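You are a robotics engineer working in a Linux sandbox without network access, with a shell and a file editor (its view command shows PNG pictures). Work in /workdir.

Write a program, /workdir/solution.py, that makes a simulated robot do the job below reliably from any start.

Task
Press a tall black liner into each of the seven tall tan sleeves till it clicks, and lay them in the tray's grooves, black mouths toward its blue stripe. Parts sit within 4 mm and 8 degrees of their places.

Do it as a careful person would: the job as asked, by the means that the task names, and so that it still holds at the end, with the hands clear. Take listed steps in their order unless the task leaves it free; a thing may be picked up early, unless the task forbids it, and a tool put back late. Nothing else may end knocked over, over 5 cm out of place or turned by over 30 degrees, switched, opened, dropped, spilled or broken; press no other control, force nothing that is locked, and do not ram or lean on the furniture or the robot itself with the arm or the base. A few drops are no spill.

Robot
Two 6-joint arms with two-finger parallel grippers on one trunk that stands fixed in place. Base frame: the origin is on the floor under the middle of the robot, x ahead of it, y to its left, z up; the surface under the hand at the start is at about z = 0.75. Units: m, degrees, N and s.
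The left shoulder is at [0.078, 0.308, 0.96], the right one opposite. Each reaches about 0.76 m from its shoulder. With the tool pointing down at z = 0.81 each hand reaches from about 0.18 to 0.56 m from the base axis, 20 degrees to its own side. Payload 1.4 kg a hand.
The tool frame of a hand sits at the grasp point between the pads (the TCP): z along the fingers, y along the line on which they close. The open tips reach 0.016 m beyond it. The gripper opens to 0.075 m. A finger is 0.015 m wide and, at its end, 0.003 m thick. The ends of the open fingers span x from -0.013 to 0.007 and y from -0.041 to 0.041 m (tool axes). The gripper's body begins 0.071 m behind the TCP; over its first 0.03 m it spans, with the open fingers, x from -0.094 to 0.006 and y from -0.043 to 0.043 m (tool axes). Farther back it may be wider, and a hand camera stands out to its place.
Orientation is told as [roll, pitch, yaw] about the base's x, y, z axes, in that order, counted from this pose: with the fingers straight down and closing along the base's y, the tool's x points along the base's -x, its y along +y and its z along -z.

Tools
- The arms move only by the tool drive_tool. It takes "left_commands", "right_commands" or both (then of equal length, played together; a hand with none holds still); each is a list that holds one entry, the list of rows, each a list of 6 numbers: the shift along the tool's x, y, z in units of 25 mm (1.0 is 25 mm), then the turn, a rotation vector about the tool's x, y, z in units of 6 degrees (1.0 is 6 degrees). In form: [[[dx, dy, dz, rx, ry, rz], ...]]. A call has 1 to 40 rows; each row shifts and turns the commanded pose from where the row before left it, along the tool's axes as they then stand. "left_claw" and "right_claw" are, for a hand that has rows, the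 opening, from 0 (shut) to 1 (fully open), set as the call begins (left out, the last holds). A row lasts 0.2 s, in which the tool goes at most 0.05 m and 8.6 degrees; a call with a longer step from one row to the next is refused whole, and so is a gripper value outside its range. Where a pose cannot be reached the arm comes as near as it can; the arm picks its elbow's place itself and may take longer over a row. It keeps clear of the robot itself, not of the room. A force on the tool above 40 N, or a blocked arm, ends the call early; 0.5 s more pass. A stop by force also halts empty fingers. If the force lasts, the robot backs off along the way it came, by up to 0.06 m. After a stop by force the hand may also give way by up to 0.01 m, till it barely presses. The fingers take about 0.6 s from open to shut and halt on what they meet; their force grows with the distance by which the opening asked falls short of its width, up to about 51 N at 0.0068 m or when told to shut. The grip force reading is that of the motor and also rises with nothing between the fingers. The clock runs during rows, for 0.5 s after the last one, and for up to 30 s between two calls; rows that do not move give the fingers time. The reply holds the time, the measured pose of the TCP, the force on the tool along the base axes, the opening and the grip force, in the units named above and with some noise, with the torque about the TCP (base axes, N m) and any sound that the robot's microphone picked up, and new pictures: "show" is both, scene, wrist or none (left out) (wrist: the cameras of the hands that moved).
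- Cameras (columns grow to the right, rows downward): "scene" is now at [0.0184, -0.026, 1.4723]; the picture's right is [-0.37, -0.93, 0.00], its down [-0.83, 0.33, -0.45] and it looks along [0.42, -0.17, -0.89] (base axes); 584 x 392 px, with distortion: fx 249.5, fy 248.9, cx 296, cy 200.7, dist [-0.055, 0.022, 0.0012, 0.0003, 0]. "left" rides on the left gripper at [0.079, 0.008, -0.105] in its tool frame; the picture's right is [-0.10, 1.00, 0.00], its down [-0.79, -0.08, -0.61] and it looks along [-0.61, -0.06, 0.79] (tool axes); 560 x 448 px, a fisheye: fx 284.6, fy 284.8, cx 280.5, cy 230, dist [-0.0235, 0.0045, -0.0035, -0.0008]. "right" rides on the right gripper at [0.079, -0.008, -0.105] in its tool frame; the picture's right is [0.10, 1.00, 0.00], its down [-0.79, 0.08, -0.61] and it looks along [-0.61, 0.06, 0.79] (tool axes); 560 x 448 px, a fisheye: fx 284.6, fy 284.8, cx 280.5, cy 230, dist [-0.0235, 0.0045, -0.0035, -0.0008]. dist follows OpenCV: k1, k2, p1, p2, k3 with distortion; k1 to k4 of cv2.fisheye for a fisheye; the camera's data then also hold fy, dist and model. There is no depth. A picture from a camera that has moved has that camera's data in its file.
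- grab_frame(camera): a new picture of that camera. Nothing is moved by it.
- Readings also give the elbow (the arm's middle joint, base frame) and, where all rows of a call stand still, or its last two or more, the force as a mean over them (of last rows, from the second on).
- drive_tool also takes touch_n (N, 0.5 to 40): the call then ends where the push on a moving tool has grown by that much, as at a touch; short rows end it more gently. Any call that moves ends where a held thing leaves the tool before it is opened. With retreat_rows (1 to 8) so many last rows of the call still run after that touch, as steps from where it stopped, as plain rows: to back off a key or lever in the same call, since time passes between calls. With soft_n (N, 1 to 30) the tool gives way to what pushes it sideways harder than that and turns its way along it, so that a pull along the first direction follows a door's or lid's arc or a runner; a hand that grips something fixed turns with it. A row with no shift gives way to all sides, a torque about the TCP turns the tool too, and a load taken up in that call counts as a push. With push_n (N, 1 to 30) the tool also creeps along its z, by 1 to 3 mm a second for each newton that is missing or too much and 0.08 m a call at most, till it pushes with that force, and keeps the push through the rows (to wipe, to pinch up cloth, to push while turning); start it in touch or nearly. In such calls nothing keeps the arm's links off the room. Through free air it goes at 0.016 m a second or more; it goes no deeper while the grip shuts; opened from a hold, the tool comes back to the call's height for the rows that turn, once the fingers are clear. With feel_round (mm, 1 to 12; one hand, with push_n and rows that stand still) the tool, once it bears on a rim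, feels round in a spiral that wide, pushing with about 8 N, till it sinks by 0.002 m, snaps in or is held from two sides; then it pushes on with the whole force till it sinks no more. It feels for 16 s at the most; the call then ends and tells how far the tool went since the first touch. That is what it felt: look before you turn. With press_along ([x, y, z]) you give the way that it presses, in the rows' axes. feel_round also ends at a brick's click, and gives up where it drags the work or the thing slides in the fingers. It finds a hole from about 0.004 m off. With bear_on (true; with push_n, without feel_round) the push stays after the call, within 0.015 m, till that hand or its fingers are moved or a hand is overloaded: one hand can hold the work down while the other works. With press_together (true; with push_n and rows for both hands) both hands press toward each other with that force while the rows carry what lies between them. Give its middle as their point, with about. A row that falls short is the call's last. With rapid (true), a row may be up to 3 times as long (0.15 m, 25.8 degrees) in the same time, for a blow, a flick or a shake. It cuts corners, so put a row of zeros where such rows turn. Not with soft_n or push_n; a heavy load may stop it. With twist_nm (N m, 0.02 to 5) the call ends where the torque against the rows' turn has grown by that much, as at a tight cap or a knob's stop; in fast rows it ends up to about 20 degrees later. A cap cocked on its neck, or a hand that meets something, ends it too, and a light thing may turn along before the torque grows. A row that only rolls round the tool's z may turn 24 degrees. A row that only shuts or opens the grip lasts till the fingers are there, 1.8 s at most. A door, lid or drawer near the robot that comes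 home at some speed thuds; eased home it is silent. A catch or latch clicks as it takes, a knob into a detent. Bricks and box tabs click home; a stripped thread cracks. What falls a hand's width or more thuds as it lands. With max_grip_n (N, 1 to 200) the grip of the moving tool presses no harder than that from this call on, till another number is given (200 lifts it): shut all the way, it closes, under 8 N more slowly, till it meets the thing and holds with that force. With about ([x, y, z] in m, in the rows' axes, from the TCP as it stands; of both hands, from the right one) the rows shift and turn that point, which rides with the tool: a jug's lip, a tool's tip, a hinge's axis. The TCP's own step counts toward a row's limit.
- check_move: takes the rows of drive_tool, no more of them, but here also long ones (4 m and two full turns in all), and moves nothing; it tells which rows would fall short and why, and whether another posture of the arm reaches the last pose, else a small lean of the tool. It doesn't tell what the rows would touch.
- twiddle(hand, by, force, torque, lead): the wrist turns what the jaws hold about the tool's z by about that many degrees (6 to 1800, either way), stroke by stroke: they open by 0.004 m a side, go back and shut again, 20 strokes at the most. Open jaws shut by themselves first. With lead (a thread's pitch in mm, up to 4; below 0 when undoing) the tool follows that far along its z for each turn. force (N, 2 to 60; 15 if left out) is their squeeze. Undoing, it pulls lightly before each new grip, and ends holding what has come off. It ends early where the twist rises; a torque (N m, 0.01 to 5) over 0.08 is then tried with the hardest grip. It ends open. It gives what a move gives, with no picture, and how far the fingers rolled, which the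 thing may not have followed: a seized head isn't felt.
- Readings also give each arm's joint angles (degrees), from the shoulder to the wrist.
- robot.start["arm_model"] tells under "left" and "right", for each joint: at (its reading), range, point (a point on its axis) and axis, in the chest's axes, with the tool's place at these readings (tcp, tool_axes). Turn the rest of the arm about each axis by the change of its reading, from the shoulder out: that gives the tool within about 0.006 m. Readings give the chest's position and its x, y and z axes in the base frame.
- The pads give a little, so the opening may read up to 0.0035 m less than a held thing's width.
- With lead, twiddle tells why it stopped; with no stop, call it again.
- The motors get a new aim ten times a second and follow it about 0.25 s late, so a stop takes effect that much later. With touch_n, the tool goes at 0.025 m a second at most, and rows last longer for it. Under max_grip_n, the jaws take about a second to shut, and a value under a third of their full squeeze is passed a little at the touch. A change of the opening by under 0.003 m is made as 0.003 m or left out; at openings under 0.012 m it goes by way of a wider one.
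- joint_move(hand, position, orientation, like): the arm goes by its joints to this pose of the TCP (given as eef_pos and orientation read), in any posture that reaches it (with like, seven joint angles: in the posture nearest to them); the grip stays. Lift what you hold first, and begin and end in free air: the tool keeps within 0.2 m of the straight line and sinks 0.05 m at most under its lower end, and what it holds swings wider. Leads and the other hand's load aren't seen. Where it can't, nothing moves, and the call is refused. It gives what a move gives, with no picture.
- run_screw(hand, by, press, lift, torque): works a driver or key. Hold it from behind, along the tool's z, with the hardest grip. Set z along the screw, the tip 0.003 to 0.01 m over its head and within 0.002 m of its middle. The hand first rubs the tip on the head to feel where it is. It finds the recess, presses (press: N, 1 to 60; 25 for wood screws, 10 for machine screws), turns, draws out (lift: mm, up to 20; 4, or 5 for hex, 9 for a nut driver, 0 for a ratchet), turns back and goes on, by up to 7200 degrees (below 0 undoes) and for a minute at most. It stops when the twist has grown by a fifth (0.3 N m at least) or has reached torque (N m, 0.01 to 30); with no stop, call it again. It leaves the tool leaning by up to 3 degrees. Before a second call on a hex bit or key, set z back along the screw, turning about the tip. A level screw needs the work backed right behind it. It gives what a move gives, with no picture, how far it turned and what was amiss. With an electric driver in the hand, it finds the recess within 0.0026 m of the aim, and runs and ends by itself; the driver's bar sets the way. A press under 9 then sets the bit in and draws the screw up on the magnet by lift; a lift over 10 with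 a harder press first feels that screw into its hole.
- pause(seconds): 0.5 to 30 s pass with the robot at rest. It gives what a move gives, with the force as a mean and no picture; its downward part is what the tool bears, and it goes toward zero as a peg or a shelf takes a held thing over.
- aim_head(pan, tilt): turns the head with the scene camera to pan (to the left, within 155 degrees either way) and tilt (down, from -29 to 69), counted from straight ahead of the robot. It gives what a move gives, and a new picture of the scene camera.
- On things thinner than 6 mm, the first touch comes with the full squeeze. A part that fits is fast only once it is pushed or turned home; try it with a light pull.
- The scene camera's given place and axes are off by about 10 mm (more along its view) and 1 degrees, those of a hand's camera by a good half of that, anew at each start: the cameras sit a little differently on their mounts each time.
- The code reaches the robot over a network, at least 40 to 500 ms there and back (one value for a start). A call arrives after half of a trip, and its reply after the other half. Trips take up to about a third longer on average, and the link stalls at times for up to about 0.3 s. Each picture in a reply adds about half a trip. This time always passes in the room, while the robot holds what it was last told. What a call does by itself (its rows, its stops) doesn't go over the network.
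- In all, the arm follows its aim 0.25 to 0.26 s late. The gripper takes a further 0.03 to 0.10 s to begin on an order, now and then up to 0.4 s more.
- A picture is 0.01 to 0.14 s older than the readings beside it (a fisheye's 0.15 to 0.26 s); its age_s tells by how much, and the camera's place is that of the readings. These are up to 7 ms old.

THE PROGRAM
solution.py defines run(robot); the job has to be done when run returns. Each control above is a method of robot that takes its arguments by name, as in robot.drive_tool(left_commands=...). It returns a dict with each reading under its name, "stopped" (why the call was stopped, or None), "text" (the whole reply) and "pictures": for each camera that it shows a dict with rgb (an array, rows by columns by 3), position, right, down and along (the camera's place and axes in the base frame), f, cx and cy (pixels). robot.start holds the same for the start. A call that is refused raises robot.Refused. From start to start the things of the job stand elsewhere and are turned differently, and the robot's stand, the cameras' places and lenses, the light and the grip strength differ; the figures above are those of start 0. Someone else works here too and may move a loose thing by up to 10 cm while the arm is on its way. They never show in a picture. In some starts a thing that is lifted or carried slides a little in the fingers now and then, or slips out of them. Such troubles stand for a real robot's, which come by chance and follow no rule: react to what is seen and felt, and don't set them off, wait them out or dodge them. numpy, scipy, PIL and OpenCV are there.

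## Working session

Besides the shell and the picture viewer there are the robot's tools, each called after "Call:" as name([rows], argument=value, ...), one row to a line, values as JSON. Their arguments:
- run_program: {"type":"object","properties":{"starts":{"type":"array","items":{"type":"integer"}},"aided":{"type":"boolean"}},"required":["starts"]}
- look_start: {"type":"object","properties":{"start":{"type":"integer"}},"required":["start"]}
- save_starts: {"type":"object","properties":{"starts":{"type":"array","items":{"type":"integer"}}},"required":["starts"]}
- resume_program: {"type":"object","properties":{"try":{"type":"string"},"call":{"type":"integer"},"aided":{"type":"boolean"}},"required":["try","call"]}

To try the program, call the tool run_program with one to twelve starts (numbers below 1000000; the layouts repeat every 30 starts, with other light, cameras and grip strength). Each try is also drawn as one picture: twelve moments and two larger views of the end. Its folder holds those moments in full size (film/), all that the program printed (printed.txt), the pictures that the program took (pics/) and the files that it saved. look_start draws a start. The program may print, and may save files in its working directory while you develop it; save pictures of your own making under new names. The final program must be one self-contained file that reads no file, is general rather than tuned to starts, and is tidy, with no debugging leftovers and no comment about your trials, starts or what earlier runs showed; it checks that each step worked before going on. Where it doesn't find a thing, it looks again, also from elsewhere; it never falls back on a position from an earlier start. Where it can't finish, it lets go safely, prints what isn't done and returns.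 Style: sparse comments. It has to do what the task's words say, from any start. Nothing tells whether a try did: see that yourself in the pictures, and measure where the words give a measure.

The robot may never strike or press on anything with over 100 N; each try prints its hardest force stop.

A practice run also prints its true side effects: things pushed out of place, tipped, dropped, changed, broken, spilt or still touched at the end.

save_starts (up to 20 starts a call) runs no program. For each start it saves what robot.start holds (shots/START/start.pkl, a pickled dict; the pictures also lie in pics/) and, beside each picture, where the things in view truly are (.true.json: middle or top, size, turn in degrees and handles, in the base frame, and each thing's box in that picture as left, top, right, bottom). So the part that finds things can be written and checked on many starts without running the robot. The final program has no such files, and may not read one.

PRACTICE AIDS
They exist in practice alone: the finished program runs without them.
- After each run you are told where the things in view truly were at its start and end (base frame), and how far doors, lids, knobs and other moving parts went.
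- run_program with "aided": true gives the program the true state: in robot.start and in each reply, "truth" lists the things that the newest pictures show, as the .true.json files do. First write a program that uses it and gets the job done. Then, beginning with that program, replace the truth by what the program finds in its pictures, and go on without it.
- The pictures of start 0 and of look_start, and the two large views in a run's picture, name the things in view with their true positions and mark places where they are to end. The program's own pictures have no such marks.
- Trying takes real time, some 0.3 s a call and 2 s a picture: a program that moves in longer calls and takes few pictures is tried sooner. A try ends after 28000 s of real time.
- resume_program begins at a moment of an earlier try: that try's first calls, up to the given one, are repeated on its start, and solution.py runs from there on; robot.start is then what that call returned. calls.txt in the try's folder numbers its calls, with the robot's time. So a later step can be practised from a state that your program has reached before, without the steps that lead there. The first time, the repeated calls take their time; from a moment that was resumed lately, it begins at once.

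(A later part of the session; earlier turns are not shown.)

```bash
cd /workdir; ls; wc -l src/*.py; cat mk.sh; cat src/m7_job.py
```

```text
__pycache__
dev
lay.py
mk.sh
pics
runs
shots
solution.py
src
src_v1
src_v2
start0
view
   155 src/m0_geom.py
   450 src/m1_view.py
   222 src/m2_parts.py
   249 src/m3_room.py
   200 src/m4_arm.py
   132 src/m5_look.py
   168 src/m6_hand.py
   390 src/m7_job.py
  1966 total
#!/bin/sh
cd /workdir; cat src/m*.py dev/harness.py dev/common.py dev/$1.py > solution.py
echo "RESUME, UNSURE = ('$2', ${3:-0}, ${4:-0}), ${5:-0}" >> solution.py
python -m py_compile solution.py


# ---------------------------------------------------------------- handling the parts

SQUEEZE = 25
GRIPPED = np.array([0.0015, 0.0003, 0.001, 0.015, 0.015, 0.015])
SLIDING = np.array([0.006, 0.0003, 0.003, 0.015, 0.15, 0.015])
NESTED = np.array([0.0004, 0.0004, 0.001, 0.01, 0.01, 0.5])
SLIDES = grid([0, -0.007, 0.007, -0.014, 0.014], [0], [0], [0], [0, -0.2, 0.2, -0.4, 0.4], [0])[1:]
ROLLED = grid([-0.008, 0, 0.008], [-0.008, 0, 0.008], [0], [0], [0], [0])
ENTRY = [(-0.004, 0.005, 1), (-0.004, -0.004, 1), (0.005, -0.007, 1), (0.002, -0.011, 0)]
PUSHES = [4, 8, 12, 16, 20, 22, 24, 25, 26, 27, 28, 30, 32, 34, 36]
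STIFFNESS = np.array([80, 80, 80, 40, 10, 10])


class Hands(Planner):
    troubles = 0

    def spare_clicks(self):
        """How many clicks have been heard beyond the cases that are known to be pressed."""
        return self.sounds.count('snap') - sum(part.shape is CASE and part.pressed for part in self.room.everything())

    def done(self, part):
        return part.pressed and self.room.seated(part)

    def glance(self, arm, just_taken=False):
        """A look that objects if something in view isn't where it was."""
        view = self.look(arm)
        if view.changed:
            raise Trouble('something on the table has been moved')
        if arm.held:
            self.watch(arm, view, just_taken)
        return view

    def watch(self, arm, view, just_taken):
        """Checks the held part's seat in the fingers. One camera tells little of its distance."""
        part, hidden = arm.held.moved(view.tool), self.room.hider()
        sight = unit(part.centre - view.T[:3, 3])
        across = unit(np.cross(view.tool[:3, 1], sight))
        axes = np.stack([across, np.cross(sight, across), sight], 1)
        if just_taken:
            part.refit(view, hidden, GRIPPED, axes=axes)
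        before, share = part.at(ENDS), part.agreement([view], hidden)[1]
        if share < 0.7:
            part.refit(view, hidden, SLIDING, SLIDES, axes, max(0.8, share + 0.3))
        flipped = part.shape is not LINER and part.orient([view], hidden)
        arm.held = part.moved(inverse(view.tool))
        note('held', share, part.agreement([view], hidden), arm.held.centre * 1e3, arm.held.axis, float(part.sureness))
        if flipped:
            raise Slid(f'the {part.shape.name} is held the other way round')
        if norm(part.at(ENDS) - before).max() > 0.004 or share < 0.35 and not part.failures and self.troubles < 6:
            arm.held.failures += self.troubles < 6
            raise Slid(f'the {part.shape.name} slid in the fingers')

    def confirm(self, part, view):
        """Measures a part that rests where it is taken to be, and weighs anew what it is."""
        hidden = self.room.hider(part)
        before = part.centre
        if self.room.in_nest(part):
            covered, size = part.coverage(view)
            found = part.refit(view, hidden, NESTED, least=0.45) or covered > 0.6 * size
        else:
            found = part.refit(view, hidden, RESTING, ROLLED)
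        if not found:
            note('not confirmed', part.agreement([view], hidden), part.coverage(view))
            return False
        old = part.sureness
        self.room.recast(part, [view])
        flipped = part.orient([view], hidden)
        note('confirmed', part.shape.name, part.agreement([view], hidden), (part.centre - before) * 1e3, float(old), float(part.sureness), 'FLIPPED' * int(flipped))
        return True

    def check_others(self, view, skip=None):
        for part in self.room.parts:
            ray = view.T[:3, 3] - part.centre
            if part is not skip and norm(ray) < min(0.3, ray[2] / 0.45) and part.coverage(view)[0] < 0:
                if part.agreement([view], self.room.hider(part))[0] > 0.75:
                    note('missing', part.shape.name, part.centre * 1e3)
                    raise Trouble(f'a {part.shape.name} has been moved')

    def hover(self, arm, T, claw=None, part=None):
        self.travel(arm, arm.joints_for(T)[0], claw=claw, pace=0.7 if arm.held else 1, look=True)
        view = self.glance(arm)
        self.check_others(view, part)
        return view

    def descend(self, arm, T, below):
        for height in (0.012, 0.004):
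            arm.line(shifted(T, height * UP), 0.3)
        for _ in range(2):
            if norm(arm.off(T)[:2]) > 0.0012:
                arm.line(shifted(T, 0.003 * UP), 0.3)
        arm.line(shifted(T, -below * UP), 0.2)
        note('down', arm.off(T) * 1e3)
        arm.expect(T, 0.011)

    def pick(self, arm, part, grip, T, width, spread):
        def gap(T, spread):
            return arm.gaps(arm.joints_for(T)[0], min(width + spread, JAW), (part,), other=False).min()

        def widest(T):
            return width + next((s for s in (0.028, 0.02) if gap(T, s) > 0.006), spread)

        above, shape, axis = shifted(T, HOVER * UP), part.shape, part.axis
        part.failures += 1
        if not self.confirm(part, self.hover(arm, above, min(widest(above), JAW), part)) and part.failures < 3:
            raise Trouble(f'the {part.shape.name} is not where it was')
        T = nearest_stance(part, grip, T)
        if self.done(part) or part.shape is not shape or part.axis @ axis < 0 or gap(T, spread) < -0.002:
            return
        arm.line(shifted(T, 0.03 * UP), claw=widest(shifted(T, 0.004 * UP)))
        self.descend(arm, T, 0.0035 * (spread < SPREADS[0]))
        arm.call(rest_rows(2), claw=0, max_grip_n=SQUEEZE)
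        note('closed', arm.opening())
        if not -0.004 < arm.opening() - width < 0.005:
            arm.call(rest_rows(2), claw=min(arm.opening() + 0.012, JAW))
            raise Trouble(f'the {part.shape.name} was missed')
        arm.held, arm.width = part.moved(inverse(arm.tool())), arm.opening()
        arm.held.centre[1], arm.held.axis = 0, unit(arm.held.axis * ([1, 0, 1] if width < 0.04 else [0, 1, 0]))
        arm.held.in_hand, arm.held.failures = True, 0
        self.room.parts.remove(part)
        arm.line(shifted(T, HOVER * UP), rest=2, show='wrist')
        self.glance(arm, just_taken=True)

    def release(self, arm, part):
        """Lets go, draws back upward and gives the picture from there."""
        arm.held = None
        arm.call(rest_rows(2), claw=arm.width + 0.011)
        self.room.parts.append(part)
        T = arm.tool()
        arm.line(shifted(T, 0.025 * UP), 0.35)
        arm.line(shifted(T, HOVER * UP), claw=arm.width + 0.025, rest=2, show='wrist')
        return self.glance(arm)

    def lay(self, arm, place, T):
        def stance():
            return nearest_stance(place.part(), grip_of(arm.held), T)

        self.hover(arm, shifted(T, 0.035 * UP))
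        arm.line(shifted(stance(), 0.014 * UP), 0.4, rest=2, show='wrist')
        self.glance(arm)
        self.descend(arm, stance(), 0.002)
        goal = place.part()
        part = goal.shape.resting(goal.centre, goal.axis, self.room.floor(goal.centre))
        part.sureness, part.pressed = arm.held.sureness, arm.held.pressed
        if not self.confirm(part, self.release(arm, part)):
            raise Trouble(f'the {part.shape.name} did not stay where it was put')

    def put_down(self, arm):
        """Lowers the held part onto free mat in whatever pose it has, with the fingers downward, and lets go."""
        spots = np.array([part.centre for parts, _ in self.layovers(arm.held.shape, []) for part in parts[::9]]).reshape(-1, 3)
        hand = about(UP, TURNS) @ DOWNWARD
        height = max(0.018, arm.held.hull()[:, 2].max() + 0.001)
        T = pose(hand, spots[:, None] * [1, 1, 0] + (TABLE + height) * UP).reshape(-1, 4, 4)
        cost = arm.appraise(T, arm.width + 0.011)
        if np.isfinite(cost).any():
            self.travel(arm, arm.joints_for(shifted(T[cost.argmin()], HOVER * UP))[0], pace=0.7)
            self.descend(arm, T[cost.argmin()], 0)
        arm.held = None
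        arm.call(rest_rows(2), claw=arm.width + 0.011)

    def enter(self, arm, place, T):
        """Brings the held part's end into a hole: tilted, against the far wall, and then upright."""
        shape = arm.held.shape
        sign = (-1, 1)[np.argmin(self.entries(arm, T[None], place.part(), place.depth, arm.width + 0.009))]
        lean = unit(np.cross(sign * T[:3, 1], UP))

        def stance(ahead, height, tilted):
            axis = np.cos(TILT * tilted) * UP + np.sin(TILT * tilted) * lean
            tip = place.part().at(place.depth - shape.half) + ahead * lean + height * UP
            return nearest_stance(Part(shape, tip + shape.half * axis, axis), grip_of(arm.held), T)

        def tip():
            return arm.held.moved(arm.tool()).at(-shape.half) - place.part().at(place.depth - shape.half)

        self.hover(arm, stance(-0.004, 0.028, 1))
        for _ in range(3):
            arm.line(stance(-0.004, 0.011, 1), 0.3, rest=2, show='wrist')
            self.glance(arm)
            poses = [stance(*step) for step in ENTRY] + [stance(0, -place.depth - 0.002, 0)]
            for _ in range(3):
                arm.line(poses[0], 0.3)
                if norm(arm.off(poses[0])) < 0.0012:
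                    break
            arm.expect(poses[0], 0.006)
            trace = [tip()]
            for A, B in zip(poses, poses[1:]):
                arm.line(arm.tool() @ inverse(A) @ B, 0.15)
                trace.append(tip())
            note('entry', *[np.array([lean, np.cross(UP, lean), UP]) @ t * 1e3 for t in trace])
            if tip()[2] < 0.0045 - place.depth and norm(tip()[:2]) < 0.008:
                return True
            arm.line(shifted(arm.tool(), (0.014 - tip()[2]) * UP), 0.3)
        return False

    def bear_down(self, arm, point):
        """Winds the soft joints up so that this point of the tool pushes straight down, ever harder till the click."""
        q, force, felt, clicks = arm.joints(), 0, 0, self.sounds.count('snap')
        tips = carried(forward(q + 1e-6 * np.vstack([np.zeros(6), np.eye(6)])), point[None])[:, 0]
        give = -(tips[1:] - tips[0])[:, 2] / 1e-6 / STIFFNESS
        for harder in PUSHES:
            arm.run(forward(q + np.outer(np.linspace(force, harder, 4), give)))
            force, before, felt = harder, felt, arm.reply[arm.side + '_ft_force'][2]
            if felt < before - 14:
                raise Stopped(f'the {arm.side} arm gave up its push')
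            if self.sounds.count('snap') > clicks:
                break
        note('pressed', force, arm.reply[arm.side + '_ft_force'], 'snap' * (self.sounds.count('snap') - clicks))
        arm.run(forward(q + np.outer(np.linspace(force, 0, 4 + force // 4), give)))

    def press(self, case):
        """Presses the liner home with both fingertips on its collar."""
        leans = np.array([0, -10, 10, -20, 20]) * DEG
        touch = np.array([[0.0015 + 0.0055 * np.sign(a), 0, 0.016] for a in leans])
        hands = inverse(pose(about(EY, leans), touch))
        options = pose(p=case.at(CASE.half + 0.001)) @ pose(about(UP, TURNS) @ DOWNWARD)[:, None] @ hands
        costs = np.array([arm.appraise(options, 0.014, (case,)) + np.abs(leans) for arm in self.arms])
        costs += case.failures * self.rng.uniform(0, 1, costs.shape)
        case.failures += 1
        if np.isinf(costs.min()):
            raise Trouble('the nest cannot be reached from above')
        a, turn, k = np.unravel_index(np.argmin(costs), costs.shape)
        arm, T, before = self.arms[a], options[turn, k], case.centre
        if not self.confirm(case, self.hover(arm, shifted(T, 0.02 * UP), 0.034, case)) and case.failures < 3:
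            raise Trouble('the case is not in the nest')
        if case.shape is not CASE:
            return
        arm.call(rest_rows(2), claw=0.014)
        self.descend(arm, shifted(T, (case.centre - before) * [1, 1, 0]), 0.002)
        try:
            self.bear_down(arm, touch[k])
        except Stopped as stop:
            print(stop)
        arm.line(shifted(arm.tool(), 0.025 * UP), 0.4)
        case.pressed = self.spare_clicks() > 0
        if not case.pressed:
            raise Trouble('the liner did not click')


# ---------------------------------------------------------------- the job

class Job(Hands):
    def holder(self):
        return next((arm for arm in self.arms if arm.held), None)

    def nested(self):
        return next(filter(self.room.in_nest, self.room.parts), None)

    def places(self, part):
        room, nested, shape = self.room, self.nested(), part.shape
        if shape is CASE and part.pressed:
            height = GROOVE_FLOOR + CASE.bed + 0.004 - room.tray.top
            places = [Place(Part(CASE, [x, GROOVE_MIDDLE, height], -EY), room.tray) for x in GROOVES]
            return [p for p in places if all(other.distance(p.part().at(np.linspace(-0.02, 0.02, 5))).min() > 0.013
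                                             for other in room.parts if other is not part)]
        if shape is not LINER and not nested:
            return [Place(Part(shape, (NEST_FLOOR + shape.half - room.nest.top) * UP, UP), room.nest, 0.01)]
        if shape is LINER and nested and nested.shape is SLEEVE and nested.axis[2] > 0:
            x, y, _ = np.clip(carried(inverse(room.nest.frame()), nested.centre[None])[0] / 2, -0.0008, 0.0008)
            height = NEST_FLOOR + 2 * SLEEVE.half - 0.016 + LINER.half - room.nest.top
            return [Place(Part(LINER, [x, y, height], UP), room.nest, 0.016)]
        return []

    def survey(self):
        """Looks the whole bench over with both hands, and again from elsewhere while parts are missing."""
        room, seen, holder = self.room, np.zeros(len(BENCH)), self.holder()
        arms, views = [arm for arm in self.arms if arm is not holder], []
        interest = 1 + 12 * (norm(BENCH[:, :2] - room.nest.where[:2]) < 0.045)
        for _ in range(3):
            for arm in arms:
                for _ in range(6 // len(arms)):
                    q = self.vantage(arm, BENCH, interest * 0.35 ** seen + 0.01)
                    self.travel(arm, q, claw=JAW, look=True)
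                    views.append(self.look(arm))
                    seen += self.in_sight(arm, q, BENCH)
            if room.take_stock(views):
                break

    def deliver(self, arm):
        shape = arm.held.shape
        places, grips = self.places(arm.held), Grips([grip_of(arm.held)], [0], arm.width)
        cost, place, T = self.ways(arm, grips, places * (arm.held.failures == 0), self.detours(shape, places))[0]
        if np.isinf(cost):
            cost, place, T = self.ways(arm, grips, [], self.layovers(shape, [UP, -UP]))[0]
        note('deliver', cost, place.part().centre * 1e3, place.part().axis, arm.joints_for(T)[0] / DEG)
        if np.isinf(cost):
            self.put_down(arm)
            raise Trouble(f'the {shape.name} could not be set down flat')
        if not place.depth:
            return self.lay(arm, place, T)
        if not self.enter(arm, place, T):
            arm.held.failures = 1
            raise Trouble(f'the {shape.name} did not go in')
        if shape is LINER:
            self.room.parts.remove(self.nested())
        part = (SLEEVE if shape is SLEEVE else CASE).resting(self.room.nest.where, UP, NEST_FLOOR)
        part.sureness = 0.3
        if not self.confirm(part, self.release(arm, part)) or shape is LINER and part.shape is SLEEVE:
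            raise Trouble(f'the {shape.name} does not sit in the nest as it should')

    def due(self):
        """The parts of which one is to be fetched next. What lies about on the nest or the tray goes first."""
        room, nested = self.room, self.nested()
        loose = [part for part in room.parts if not self.done(part)]
        for part in loose:
            if part is not nested and (room.within(room.nest, part.centre) or room.within(room.tray, part.centre)):
                return [part]
        for part in loose:
            if part.shape is CASE and (part.pressed or not nested):
                return [part]
        if nested and (nested.shape is CASE or nested.axis[2] < 0):
            return [nested]
        return [part for part in loose if part.shape is (LINER if nested else SLEEVE)]

    def step(self):
        """Does what is due next; gives False when nothing is left to do."""
        nested = self.nested()
        self.allot_clicks()
        if self.holder():
            self.deliver(self.holder())
        elif nested and nested.shape is CASE and nested.axis[2] > 0 and not nested.pressed:
            self.press(nested)
        elif self.due():
            parts = self.due()
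            cost, plan = self.choose(parts, self.places(parts[0]))
            note('fetch', cost, plan[0].side, plan[1].shape.name, plan[1].centre * 1e3, plan[1].axis, 'grip', plan[2][:3, 2], plan[2][:3, 3] * 1e3, plan[4], plan[0].joints_for(plan[3])[0] / DEG)
            self.pick(*plan)
        else:
            return False
        return True

    def allot_clicks(self):
        """Cases that were lost from sight and found again count as pressed, as far as clicks have been heard."""
        for part in sorted(self.room.everything(), key=self.room.seated, reverse=True):
            if part.shape is CASE and not self.room.in_nest(part) and self.spare_clicks() > 0:
                part.pressed = True

    def finished(self):
        self.allot_clicks()
        return sum(map(self.done, self.room.parts))

    def back_off(self):
        for arm in self.arms:
            if arm.tool()[2, 3] < TABLE + 0.11:
                arm.line(shifted(arm.tool(), 0.04 * UP), 0.4)

    def work(self, unsure=True):
        """Goes on until all is done, or until too many steps or troubles have brought no further case into the tray."""
        most, steps = 0, 0
        while self.troubles < 16 and steps < 80:
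            steps += 1
            try:
                if not self.calibration.ready:
                    self.back_off()
                    unsure = not self.room.take_stock(self.calibrate())
                if unsure:
                    self.back_off()
                    self.survey()
                    if self.finished() == WANTED:
                        return
                unsure = not self.step()
                self.troubles += 3 * unsure
                if self.finished() > most:
                    most, steps, self.troubles = self.finished(), 0, 0
            except Slid as slid:
                print(slid)
                self.troubles, unsure = self.troubles + 0.5, False
            except (Trouble, self.refused) as trouble:
                print(f'{trouble}; looking again')
                self.troubles, unsure = self.troubles + (1 if self.calibration.ready else 4), True

    def wind_up(self):
        for arm in self.arms:
            try:
                if arm.held:
                    self.put_down(arm)
                self.back_off()
                self.park(arm)
            except (Trouble, self.refused) as trouble:
                print(trouble)
        if self.finished() == WANTED:
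            print(f'All {WANTED} cases lie in their grooves.')
        else:
            print(f'Not done: only {self.finished()} of {WANTED} sleeves have a liner and lie in a groove.')


def run(robot):
    job = Job(robot)
    job.work()
    job.wind_up()
```

```bash
cd /workdir; cat src/m0_geom.py src/m1_view.py
```

```text
"""Presses a liner into each of seven sleeves and lays the cases in the grooved tray.

The arms' readings are off by degrees, so both arms are first calibrated with their hand cameras
against the tray, the rack and the nest. Poses are 4x4 matrices in a frame whose table top is at TABLE.
"""
import copy

import cv2
import numpy as np
from scipy.spatial.transform import Rotation

WANTED = 7
TABLE = 0.75
EX, EY, UP = np.eye(3)
DEG = np.pi / 180


class Trouble(Exception):
    """A step did not work, so the bench has to be looked over again."""


class Stopped(Trouble):
    """The robot has cut a move short."""


class Slid(Trouble):
    """The held part has shifted in the fingers, so its way has to be planned again."""


# ---------------------------------------------------------------- geometry

def unit(v):
    v = np.asarray(v, float)
    return v / (np.linalg.norm(v, axis=-1, keepdims=True) + 1e-12)


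def norm(v):
    return np.linalg.norm(v, axis=-1)


def dot(a, b):
    return np.sum(np.multiply(a, b), axis=-1)


def rot(v):
    v = np.asarray(v, float)
    return Rotation.from_rotvec(v.reshape(-1, 3)).as_matrix().reshape(v.shape[:-1] + (3, 3))


def rotvec(R):
    return Rotation.from_matrix(R.reshape(-1, 3, 3)).as_rotvec().reshape(R.shape[:-2] + (3,))


def about(axis, angle):
    return rot(np.asarray(angle, float)[..., None] * axis)


def pose(R=np.eye(3), p=np.zeros(3)):
    R, p = np.asarray(R, float), np.asarray(p, float)
    T = np.zeros(np.broadcast_shapes(R.shape[:-2], p.shape[:-1]) + (4, 4))
    T[..., :3, :3], T[..., :3, 3], T[..., 3, 3] = R, p, 1
    return T


def inverse(T):
    R = np.swapaxes(T[..., :3, :3], -1, -2)
    return pose(R, -turned(R, T[..., :3, 3]))


def turned(R, v):
    return np.einsum('...ij,...j->...i', R[..., :3, :3], v)


def carried(T, points):
    return points @ np.swapaxes(T[..., :3, :3], -1, -2) + T[..., None, :3, 3]


def shifted(T, d):
    return pose(T[..., :3, :3], T[..., :3, 3] + d)


def twist(x):
    return pose(rot(x[..., 3:6]), x[..., :3])


def between(A, B, t):
    t = np.asarray(t, float)[..., None]
    return pose(A[:3, :3] @ rot(t * rotvec(A[:3, :3].T @ B[:3, :3])), A[:3, 3] + t * (B[:3, 3] - A[:3, 3]))


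def heading(yaw):
    return np.stack([np.cos(yaw), np.sin(yaw), np.zeros_like(yaw)], -1)


def frame_of(axis, centre=np.zeros(3)):
    """A pose with z along the axis; unless that is steep, y is level and x points up."""
    y = unit(np.cross(axis, UP if abs(axis[2]) < 0.9 else EX))
    return pose(np.stack([np.cross(y, axis), y, axis], 1), centre)


def grid(*axes):
    return np.stack(np.meshgrid(*axes, indexing='ij'), -1).reshape(-1, len(axes))


# ---------------------------------------------------------------- arm kinematics

DOWNWARD = np.diag([-1.0, 1.0, -1.0])
FLANGE = np.array([[0.0, 0, 1], [0, 1, 0], [-1, 0, 0]])
HIP, UPPER_ARM, FOREARM, WRIST = 0.02, 0.264, np.array([0.245, 0, 0.06]), 0.0741
WRIST_TO_TCP = np.array([0.044, 0, 0.1663])
LOWEST = np.array([-145, -88, -88, -88, -88, -118]) * DEG
HIGHEST = np.array([145, 118, 85, 88, 88, 118]) * DEG


def chain(q):
    """Elbow, wrist pitch joint, wrist frame and tool pose in the shoulder's frame."""
    swing = about(UP, q[..., 0])
    R1, R2, R3 = (swing @ about(EY, np.sum(q[..., 1:k], -1)) for k in (2, 3, 4))
    elbow = HIP * swing[..., 0] + UPPER_ARM * R1[..., 2]
    pitch = elbow + R2 @ FOREARM
    wrist = pose(R3, pitch + WRIST * R3[..., 0])
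    R = R3 @ about(UP, q[..., 4]) @ about(EX, q[..., 5]) @ FLANGE
    return elbow, pitch, wrist, pose(R, wrist[..., :3, 3] + R @ WRIST_TO_TCP)


def forward(q):
    return chain(q)[3]


def backward(T):
    """Joint angles with the elbow up, and the reach that is left over."""
    w = T[..., :3, 3] - T[..., :3, :3] @ WRIST_TO_TCP
    swing = np.arctan2(w[..., 1], w[..., 0])
    M = about(UP, -swing) @ T[..., :3, :3] @ FLANGE.T
    pitch = np.arctan2(-M[..., 2, 0], M[..., 0, 0])
    pitch = np.where(pitch < -np.pi / 2, pitch + 2 * np.pi, pitch)
    r = np.hypot(w[..., 0], w[..., 1]) - HIP - WRIST * np.cos(pitch)
    z = w[..., 2] + WRIST * np.sin(pitch)
    span, fore = np.hypot(r, z), norm(FOREARM)
    bend = np.arccos(np.clip((span ** 2 - UPPER_ARM ** 2 - fore ** 2) / (2 * UPPER_ARM * fore), -1, 1))
    shoulder = np.arctan2(r, z) - np.arctan2(fore * np.sin(bend), UPPER_ARM + fore * np.cos(bend))
    elbow = bend - np.arctan2(FOREARM[0], FOREARM[2])
    q = [swing, shoulder, elbow, pitch - shoulder - elbow,
         np.arcsin(np.clip(M[..., 1, 0], -1, 1)), np.arctan2(-M[..., 1, 2], M[..., 1, 1])]
    return np.stack(q, -1), UPPER_ARM + fore - span


def read_joints(reply, side):
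    q = (np.delete(reply[side + '_joint angles'], 2) - np.array([0, 0, 90, 0, 90, 0])) * DEG
    return q * ([1, 1, 1, 1, -1, 1] if side == 'right' else [-1, 1, 1, 1, 1, -1])


def read_pose(reply, side):
    R = Rotation.from_euler('xyz', reply[side + '_orientation'], degrees=True).as_matrix()
    return pose(R @ DOWNWARD, reply[side + '_eef_pos'])


# ---------------------------------------------------------------- pictures and edge fits

FINGER_BACK = np.array([[6.9, 3.1, 14], [6.8, 4.3, 8], [6.8, 5.7, 0], [6.7, 7.5, -10], [6.9, 11.4, -20],
                        [6.9, 15.6, -30], [6.8, 20.0, -40], [7.1, 23.6, -50]]) / 1000
FINGER_SLOPE = np.array([[-10.1, 0.1, 10], [-19.2, 0.3, 0], [-28.9, 1.0, -10], [-37.6, 1.6, -20],
                         [-46.2, 2.1, -30]]) / 1000
FINGER_END = np.array([[7, 0, 16], [7, 3, 16], [-4, 0, 16], [-4, 3, 16]]) / 1000
FINGER_ROOT = np.array([[7, 25, -58], [7, 26, -68], [7, 3, -68], [-62, 3, -45], [-62, 25, -68]]) / 1000


def on_finger(points, opening, side):
    return (points + EY * opening / 2) * [1, side, 1]


def finger_pieces(opening):
    pieces = (np.vstack([FINGER_END, FINGER_BACK[:4], FINGER_SLOPE[:3]]),
              np.vstack([FINGER_BACK[3:], FINGER_SLOPE[2:], FINGER_ROOT]))
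    return [on_finger(piece, opening, side) for side in (-1, 1) for piece in pieces]


def finger_edges(opening):
    rows = []
    for side in (-1, 1):
        for line, outward in ((FINGER_BACK, side), (FINGER_SLOPE, -side)):
            line = on_finger(line, opening, side)
            rows += [(a + t * (b - a), unit(b - a), outward * EY) for a, b in zip(line, line[1:]) for t in (0.25, 0.75)]
        rows += 4 * [(on_finger(FINGER_END[:2].mean(0), opening, side), EY, np.array([0.6, 0, 0.8]))]
    return np.swapaxes(np.array(rows), 0, 1)


def sample(image, uv):
    flat = np.asarray(uv, np.float32).reshape(-1, 2)
    count = len(flat)
    flat = np.vstack([flat, np.zeros((-count % 1024 + 1024, 2), np.float32)]).reshape(-1, 1024, 2)
    values = cv2.remap(image, flat, None, cv2.INTER_LINEAR).reshape((-1,) + image.shape[2:])
    return values[:count].reshape(np.shape(uv)[:-1] + image.shape[2:])


def linearised(misfit, x, scale):
    """Robust normal equations of a function that takes a batch of parameter vectors."""
    r = misfit(x + np.vstack([np.zeros(len(x)), 1e-6 * np.eye(len(x))]))
    J = (r[1:] - r[0]) / 1e-6
    weighted = J / (scale ** 2 + 2 * r[0] ** 2)
    return weighted @ J.T, weighted @ r[0]


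class View:
    """A hand camera's picture. T is the camera's pose and tool the hand's; the pixels in unmasked show
    neither arm, those in free show nothing that the arms hold either."""

    def __init__(self, arm, reply, in_the_way=(), loads=()):
        picture = reply['pictures'][arm.side]
        self.arm, self.opening = arm, reply[arm.side + '_opening']
        self.joints, self.rest = arm.readings(reply)
        self.slack = np.zeros(6)
        self.focal = np.array([picture['f'], picture['fy']])
        self.middle = np.array([picture['cx'], picture['cy']])
        self.lens = np.r_[np.asarray(picture['dist'], float)[::-1], 1]
        self.rgb = cv2.GaussianBlur(picture['rgb'].astype(np.float32), (0, 0), 0.7)
        self.red, green, blue = cv2.split(self.rgb)
        self.light = np.maximum(self.red, blue)
        self.warmth, self.dark = self.red - blue, -self.light
        self.marks, self.finger_marks = {}, None
        self.in_the_way, self.loads = in_the_way, loads
        self.place()
        redness = (self.red + 1) / (np.maximum(green, blue) + 1)
        cast = np.median(np.append(redness[(self.free > 0) & (redness < 0.78)], 0.6)) / 0.6
        tint = np.maximum(np.maximum(green, blue) - self.red / cast, self.warmth) / (self.light + 12)
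        self.black = np.clip(2.7 - 3.7 * self.light / np.median(self.light[self.free > 0]), 0, 1) * np.clip(2.6 - 7 * tint, 0, 1)
        self.tan = np.clip(4 * self.warmth / (self.red + 20) - 0.6, 0, 1)
        self.either = np.maximum(self.black, self.tan)

    def place(self, margin=3):
        self.tool = self.arm.true_pose(self.joints + self.slack) @ self.rest
        self.T = self.tool @ self.arm.mount()
        self.lit = np.zeros(self.red.shape, np.uint8)
        cv2.circle(self.lit, tuple(int(c) for c in self.middle), int(1.06 * self.focal[0]), 1, -1)
        self.lit[:2], self.lit[-2:], self.lit[:, :2], self.lit[:, -2:] = 0, 0, 0, 0
        hands, loads = np.zeros((2,) + self.lit.shape, np.uint8)
        for piece in [*finger_pieces(self.opening), grid([-0.07, 0.007], np.linspace(-0.05, 0.05, 7), [-0.066, -0.09])]:
            self.fill(hands, carried(self.tool, piece))
        hands[int(self.pixels(carried(self.tool, np.array([[0.007, 0, -0.075]])))[0, 1]):] = 1
        for mask, pieces in ((hands, self.in_the_way), (loads, self.loads)):
            for piece in pieces:
                if unit(piece.mean(0) - self.T[:3, 3]) @ self.T[:3, 2] > 0.2:
                    self.fill(mask, piece)
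        disc = cv2.getStructuringElement(cv2.MORPH_ELLIPSE, (2 * margin + 1,) * 2)
        self.unmasked = (self.lit & (1 - cv2.dilate(hands, disc))).astype(np.float32)
        self.free = self.unmasked * (1 - cv2.dilate(loads, disc))

    def fill(self, mask, points, value=1):
        cv2.fillConvexPoly(mask, cv2.convexHull(np.round(self.pixels(points)).astype(np.int32)), value)

    def pixels(self, points, T=None):
        q = carried(inverse(self.T if T is None else T), np.asarray(points))
        r = np.hypot(q[..., 0], q[..., 1]) + 1e-12
        angle = np.minimum(np.arctan2(r, q[..., 2]), 1.4)
        return self.middle + self.focal * q[..., :2] * (angle * np.polyval(self.lens, angle ** 2) / r)[..., None]

    def values(self, image, points):
        return sample(image, self.pixels(points))

    def sees(self, points):
        return self.values(self.free, points) > 0.99

    def across(self, points, tangents, outward):
        """The pixels of edge points and their unit normals, pointing out of the thing."""
        at = self.pixels(points)
        normal = unit(self.pixels(points + 1e-4 * tangents) - at)[..., ::-1] * [1, -1]
        return at, normal * np.where(dot(normal, self.pixels(points + 1e-4 * outward) - at) < 0, -1, 1)[..., None]

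    def edges(self, image, at, normal, reach, least, mask=None, likeness=None):
        """Seeks along each normal where the image falls most, and with it the likeness if one is given.
        Gives: in view, found, and the pixel."""
        steps = np.arange(-reach - 1, reach + 1.01, 0.5)
        line = at[:, None] + normal[:, None] * steps[:, None]
        along = normal[:, None, ::-1] * [1, -1]
        profile = (sample(image, line - along) + sample(image, line) + sample(image, line + along)) / 3
        free = sample(self.free if mask is None else mask, line) > 0.99
        fall, weight = profile[:, :-2] - profile[:, 2:], np.ones((len(at), len(steps) - 2))
        if likeness is not None:
            inner, outer = (sample(likeness, line[:, 1:-1] + d * normal[:, None]) for d in (-2.5, 2.5))
            weight = inner * (1 - 0.75 * outer)
        fall = fall * (free[:, :-2] & free[:, 2:])
        crest = fall >= 0.98 * cv2.dilate(fall, np.ones((1, 3), np.uint8))
        best = np.clip(np.argmax(fall * crest * weight * (1 - 0.4 * (steps[1:-1] / reach) ** 2), 1), 1, len(steps) - 4)
        rows = np.arange(len(at))
        a, b, c = (fall[rows, best + k] for k in (-1, 0, 1))
        offset = steps[best + 1] + np.clip(0.25 * (a - c) / np.minimum(a - 2 * b + c, -1e-6), -0.5, 0.5)
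        seen = free[:, len(steps) // 2 - 2:len(steps) // 2 + 3].all(1)
        found = seen & (b * weight[rows, best] > least) & (b > 0.9 * np.maximum(a, c)) & (np.minimum(a, c) > 0)
        return seen, found, at + normal * offset[:, None]


# ---------------------------------------------------------------- the fixtures

def rectangle(x, y, half_x, half_y, sign=1):
    rows = []
    for side in (-1, 1):
        rows += [((x + side * half_x, y + t, 0), sign * side * EX) for t in spaced(half_y)]
        rows += [((x + t, y + side * half_y, 0), sign * side * EY) for t in spaced(half_x)]
    return rows


def spaced(half, step=0.007):
    return np.linspace(0.003 - half, half - 0.003, max(2, int(2 * half / step)))


def hole(x, y, radius):
    return [((x + radius * d[0], y + radius * d[1], 0), -d) for d in heading(np.arange(8) * np.pi / 4)]


class Fixture:
    """A bright block on the table, known by the edges of its top. where is (x, y, yaw)."""

    def __init__(self, half, height, inner_edges, loose=True):
        self.half, self.top, self.loose = np.array(half), TABLE + height, loose
        outline = rectangle(0, 0, *half)
        self.points, self.outward = np.swapaxes(np.array(outline + inner_edges, float), 0, 1)
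        self.outline = np.arange(len(self.points)) < len(outline)
        ends = np.abs(self.outward[:, 0]) > 0.5
        self.groups = [g for g in (self.outline & ends, self.outline & ~ends, ~self.outline) if g.any()]
        self.where = None

    def frame(self, where=None):
        where = self.where if where is None else where
        return pose(about(UP, where[..., 2]), where * [1, 1, 0] + self.top * UP)

    def across(self, view):
        T = self.frame()
        outward = turned(T, self.outward)
        return view.across(carried(T, self.points), np.cross(UP, outward), outward)

    def guesses(self, view, scales=(1,)):
        """The likeliest places in a picture, from a template match on its top view."""
        cell, corner = 0.003, np.array([0.08, -0.62])
        xy = corner + cell * np.moveaxis(np.mgrid[:250, :380], 0, -1)
        uv = view.pixels(np.dstack([xy, np.full(xy.shape[:2], self.top)]))
        free = (sample(view.free, uv) > 0.99).astype(np.float32)
        bright = np.log(sample(view.red, uv) + 25)
        bright = cv2.GaussianBlur(np.clip(bright - np.median(bright[free > 0]), 0, 0.6) * free, (0, 0), 1)
        bright += 0.3 * (1 - cv2.GaussianBlur(free, (0, 0), 1))
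        size = int(norm(self.half) * 1.25 / cell) + 4
        depths = np.where(self.outline, 0.005, 0.003)[:, None]
        best, choice = np.full(free.shape, -1, np.float32), np.zeros(free.shape + (2,))
        for scale, yaw in grid(scales, np.arange(-180, 180, 4) * DEG):
            kernel = np.zeros((2 * size + 1,) * 2, np.float32)
            for sign in (-1, 1):
                p = (self.points + sign * depths * self.outward) @ about(UP, yaw).T * scale
                np.add.at(kernel, tuple(np.round(p[:, :2] / cell).astype(int).T + size), -sign / len(p))
            score = cv2.filter2D(bright, -1, kernel)
            choice[score > best] = yaw, scale
            best = np.maximum(best, score)
        for _ in range(4):
            i, j = np.unravel_index(np.argmax(best), best.shape)
            yield np.r_[xy[i, j], choice[i, j, 0]]
            best[max(i - 8, 0):i + 9, max(j - 8, 0):j + 9] = -1


def fixtures():
    """The tray's stripe lies toward its own -y."""
    holes = [(x, 0.026) for x in (-0.078, -0.026, 0.026, 0.078)] + [(x, -0.026) for x in (-0.052, 0, 0.052)]
    return (Fixture((0.165, 0.05), 0.012, rectangle(0, -0.0418, 0.158, 0.0046, -1)),
            Fixture((0.104, 0.052), 0.016, [e for x, y in holes for e in hole(x, y, 0.0107)]),
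            Fixture((0.0297, 0.0297), 0.018, [], loose=False))


# ---------------------------------------------------------------- calibration

ARM_DOUBT = np.r_[[0.012] * 3, [1.5 * DEG] * 3, [2 * DEG] * 3, [4 * DEG] * 3, [0.007] * 3, [0.7 * DEG] * 3,
                  [0.5 * DEG] * 4]
SLACK = np.array([0.1, 0.08, 0.08, 0.15, 0.15, 0.15]) * DEG


class ArmModel:
    """Turns readings into true poses. errors: base (6), joint zeros (6), camera mount (6), sag (4)."""

    def __init__(self, start, side):
        self.side, self.sign = side, 1 if side == 'left' else -1
        chest = pose(np.array(start['chest axes']).T, start['chest position'])
        self.shoulder = chest @ pose(p=[0.06, 0.3 * self.sign, 0])
        self.errors = np.zeros(len(ARM_DOUBT))
        picture = start['pictures'][side]
        axes = Rotation.from_matrix(np.array([picture[k] for k in ('right', 'down', 'along')]).T).as_matrix()
        self.nominal_mount = inverse(read_pose(start, side)) @ pose(axes, picture['position'])

    def readings(self, reply):
        """The joint angles, and the small pose that makes up for their rounding."""
        q = read_joints(reply, self.side)
        return q, inverse(self.shoulder @ forward(q)) @ read_pose(reply, self.side)

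    def bent(self, q, errors):
        pitch = np.cumsum(q[..., 1:4], -1)
        fore, hand = np.cos(pitch[..., 1]), np.cos(pitch[..., 2]) * np.cos(q[..., 4])
        load = np.stack([np.sin(pitch[..., 0]) + fore - 1.2, fore - 0.7, hand - 0.3,
                         np.sin(pitch[..., 2]) * np.sin(q[..., 4])], -1)
        return errors[..., 6:12] + (errors[..., 18:22] * load) @ np.eye(6)[1:5]

    def true_pose(self, q, errors=None):
        errors = self.errors if errors is None else errors
        return self.shoulder @ twist(errors[..., :6]) @ forward(q + self.bent(q, errors))

    def joints_for(self, T):
        q, spare = backward(inverse(self.shoulder @ twist(self.errors[:6])) @ T)
        return q - self.bent(q - self.errors[6:12], self.errors), spare

    def mount(self, errors=None):
        return self.nominal_mount @ twist((self.errors if errors is None else errors)[..., 12:18])


class Calibration:
    """A filter over both arms' errors and the fixtures' places, fed with the edges in every picture."""

    def __init__(self, arms, room):
        self.arms, self.fixtures, self.hider = arms, room.fixtures, room.hider
        doubt = np.r_[ARM_DOUBT, ARM_DOUBT, np.ones(3 * len(self.fixtures))]
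        self.mean, self.covariance = np.zeros(len(doubt)), np.diag(doubt ** 2)
        self.latest, self.ready = self.covariance.copy(), False

    def slots(self, thing):
        size = len(ARM_DOUBT)
        if thing in self.arms:
            return size * self.arms.index(thing) + np.arange(size)
        return 2 * size + 3 * self.fixtures.index(thing) + np.arange(3)

    def state(self):
        return np.concatenate([a.errors for a in self.arms]
                              + [np.zeros(3) if f.where is None else f.where for f in self.fixtures])

    def adopt(self, x):
        for arm in self.arms:
            arm.errors = x[self.slots(arm)].copy()
        for fixture in self.known():
            fixture.where = x[self.slots(fixture)].copy()

    def known(self):
        return [f for f in self.fixtures if f.where is not None]

    def restart(self, fixture, where):
        slots = self.slots(fixture)
        fixture.where, self.mean[slots] = where.copy(), where
        self.covariance[slots], self.covariance[:, slots] = 0, 0
        self.covariance[slots, slots] = [0.01, 0.01, 1]

    def misfit(self, view):
        arm, size = view.arm, len(ARM_DOUBT)

        def residuals(x):
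            mount = arm.mount(x[:, :size])
            camera = arm.true_pose(view.joints + x[:, -6:], x[:, :size]) @ view.rest @ mount
            parts = [np.zeros((len(x), 0))]
            for fixture, (chosen, at, normal) in view.marks.items():
                k = size + 3 * self.fixtures.index(fixture)
                points = carried(fixture.frame(x[:, k:k + 3]), fixture.points[chosen])
                parts.append(dot(view.pixels(points, camera) - at, normal))
            if view.finger_marks:
                points, at, normal = view.finger_marks
                parts.append(dot(view.pixels(points, mount) - at, normal))
            return np.hstack(parts)
        return residuals

    def solve(self, views, scale=0.7, rounds=2, keep=False):
        size = len(self.mean)
        x = np.concatenate([self.state()] + [v.slack for v in views])
        prior = np.diag(np.r_[np.zeros(size), np.tile(SLACK ** -2, len(views))])
        prior[:size, :size] = np.linalg.inv(self.covariance)
        for _ in range(rounds):
            H, g = prior.copy(), prior @ (x - np.r_[self.mean, np.zeros(len(x) - size)])
            for k, view in enumerate(views):
                slots = np.r_[self.slots(view.arm), 2 * len(ARM_DOUBT):size, size + 6 * k + np.arange(6)]
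                H_view, g_view = linearised(self.misfit(view), x[slots], scale)
                H[np.ix_(slots, slots)] += H_view
                g[slots] += g_view
            x = x - np.linalg.solve(H, g)
        self.adopt(x)
        for k, view in enumerate(views):
            view.slack = x[size + 6 * k:][:6]
            view.place()
        self.latest = np.linalg.inv(H)[:size, :size]
        if keep:
            self.mean, self.covariance = x[:size], self.latest.copy()

    def pin(self):
        """Ties the frame to the fixtures as they now lie, so that it doesn't drift away from the parts."""
        slots = np.concatenate([self.slots(f) for f in self.fixtures])
        information = np.linalg.inv(self.covariance)
        information[slots, slots] += np.tile([0.0001, 0.0001, 0.001], len(self.fixtures)) ** -2
        self.covariance = np.linalg.inv(information)
        self.latest, self.ready = self.covariance.copy(), True

    def doubt(self, arm, q):
        """How far off the things in a picture may appear at these joint angles (m)."""
        slots, size = self.slots(arm), len(ARM_DOUBT)
        errors = arm.errors + np.vstack([np.zeros(size), 1e-6 * np.eye(size)])
        spots = carried(arm.true_pose(q[..., None, :], errors) @ arm.mount(errors), 0.12 * np.array([[-1, -1, 2], [1, -1, 2]]))
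        J = (spots[..., 1:, :, :] - spots[..., :1, :, :]).reshape(q.shape[:-1] + (size, 6)) / 1e-6
        known = [s for f in self.known()[:1] for s in self.slots(f)]
        covariance = self.latest[np.ix_(slots, slots)]
        if known:
            link = self.latest[np.ix_(slots, known)]
            covariance = covariance - link @ np.linalg.solve(self.latest[np.ix_(known, known)], link.T)
        return np.sqrt(np.einsum('...ik,ij,...jk->...', J, covariance, J) / 2)

    def clear(self, view, fixture):
        """Which of a fixture's edge points are neither hidden nor seen at a grazing angle."""
        points = carried(fixture.frame(), fixture.points)
        return (unit(view.T[:3, 3] - points)[:, 2] > 0.25) & ~self.hider(fixture)(view, points)

    def mark(self, view, reach, fixtures):
        """Finds the fixtures' edges. Gives for each how many are in view and the share that lies as foreseen."""
        view.marks, result = {}, {}
        for fixture in fixtures:
            at, normal = fixture.across(view)
            seen, found, pixel = view.edges(view.red, at, normal, reach, 5)
            seen &= self.clear(view, fixture)
            found &= seen
            view.marks[fixture] = found, pixel[found], normal[found]
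            good = found & (norm(pixel - at) < 0.9)
            shares = [(good[g].sum() + 2) / (seen[g].sum() + 2) + 0.15 for g in fixture.groups]
            result[fixture] = seen.mean(), min(good.sum() / max(seen.sum(), 1), *shares)
        return result

    def lock(self, view, fixtures, reaches, others=()):
        for reach in reaches:
            self.mark(view, reach, fixtures)
            self.solve([*others, view], max(0.7, reach / 3))
        return self.mark(view, 2, fixtures)

    def aim(self, view, span):
        """Turns the camera's assumed pose until the known fixtures roughly cover their pictures."""
        points, outward = (np.vstack([f(x) for x in self.known()])[::2] for f in (
            lambda x: carried(x.frame(), x.points[x.outline]), lambda x: turned(x.frame(), x.outward[x.outline])))
        image, pivot = cv2.GaussianBlur(np.log(view.red + 25), (0, 0), 2), pose(p=0.13 * UP)
        for step in (span / 6, span / 18):
            tries = view.T @ pivot @ pose(rot(grid(*[np.arange(-6, 7) * step] * 3))) @ inverse(pivot)
            inner, outer = (view.pixels(points + d * outward, tries) for d in (-0.004, 0.004))
            fall = np.clip(sample(image, inner) - sample(image, outer), -0.3, 0.5)
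            view.T = tries[np.argmax(np.sum(fall * sample(view.free, inner) * sample(view.free, outer), 1))]

    def find_fingers(self, view):
        points, tangents, outward = finger_edges(view.opening)
        arm, slots = view.arm, self.slots(view.arm)
        lit = view.lit.astype(np.float32)
        if view.finger_marks is None and self.covariance[slots[12], slots[12]] > 0.003 ** 2:
            tries = arm.mount() @ pose(p=grid(*[np.arange(-10, 11) * 0.002] * 2, np.arange(-4, 5) * 0.005))
            inner, outer = (view.pixels(points + d * outward, tries) for d in (-0.0015, 0.0015))
            fall = np.minimum(np.log(sample(view.light, outer) + 15) - np.log(sample(view.light, inner) + 15), 0.8)
            mount = tries[np.argmax(np.sum(fall - sample(view.light, inner) / 200, 1))]
        else:
            mount = arm.mount()
        for reach in (5, 3, 2):
            view.tool = view.T @ inverse(mount)
            at, normal = view.across(carried(view.tool, points), turned(view.tool, tangents), turned(view.tool, outward))
            _, found, pixel = view.edges(view.dark, at, normal, reach, 5, lit)
            view.finger_marks = points[found], pixel[found], normal[found]
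            H, g = linearised(lambda x: dot(view.pixels(points[found], mount @ twist(x)) - pixel[found], normal[found]),
                              np.zeros(6), reach / 3)
            mount = mount @ twist(-np.linalg.solve(H + np.diag(ARM_DOUBT[12:18] ** -2), g))
        return mount

    def snapshot(self, views):
        """Gives a function that undoes what is learnt from now on."""
        state, places = self.state(), [f.where for f in self.fixtures]
        beliefs = self.mean.copy(), self.covariance.copy(), self.latest.copy()
        fits = [(v, v.slack.copy(), dict(v.marks)) for v in views]

        def undo():
            self.adopt(state)
            self.mean, self.covariance, self.latest = (b.copy() for b in beliefs)
            for fixture, where in zip(self.fixtures, places):
                fixture.where = where
            for view, slack, marks in fits:
                view.slack, view.marks = slack.copy(), dict(marks)
                view.place()
        return undo

    def find(self, fixture, view, others=(), scales=(1,)):
        """Seeks a fixture anywhere in the picture."""
        undo = self.snapshot([*others, view])
        rest = [f for f in view.marks if f is not fixture]
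        for where in list(fixture.guesses(view, scales)):
            self.restart(fixture, where)
            for other in others:
                other.marks.pop(fixture, None)
            in_view, share = self.lock(view, rest + [fixture], (9, 6, 4, 3, 2), others)[fixture]
            if in_view > 0.5 and share > 0.75 and all(view.marks[fixture][0][g].sum() > 7 for g in fixture.groups):
                return True
            undo()
        return False

    def locate(self, view, others=()):
        """Fits the view to the fixtures that it shows. Gives those that aren't where they should be."""
        undo = self.snapshot([*others, view])
        doubt = self.doubt(view.arm, view.joints)
        shown = [f for f, (in_view, _) in self.mark(view, 2, self.known()).items() if in_view > 0.15 or doubt > 0.01]
        amiss = []
        for span in (0, 5 * DEG, 14 * DEG)[:2 + (doubt > 0.005)] if shown else ():
            if span:
                self.aim(view, span)
            result = self.lock(view, shown, (9, 6, 4, 3, 2) if doubt > 0.003 else (5, 3, 2), others)
            good = [f for f, (in_view, share) in result.items() if in_view > 0.15 and share > 0.7]
            amiss = [f for f, (in_view, share) in result.items() if in_view > 0.4 and share < 0.5 and f.loose]
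            if good and (doubt < 0.005 or (not amiss and sum(result[f][0] for f in good if f.loose) > 0.55)):
                self.lock(view, good, (2,), others)
                return amiss
            undo()
        view.marks = {}
        return amiss
```

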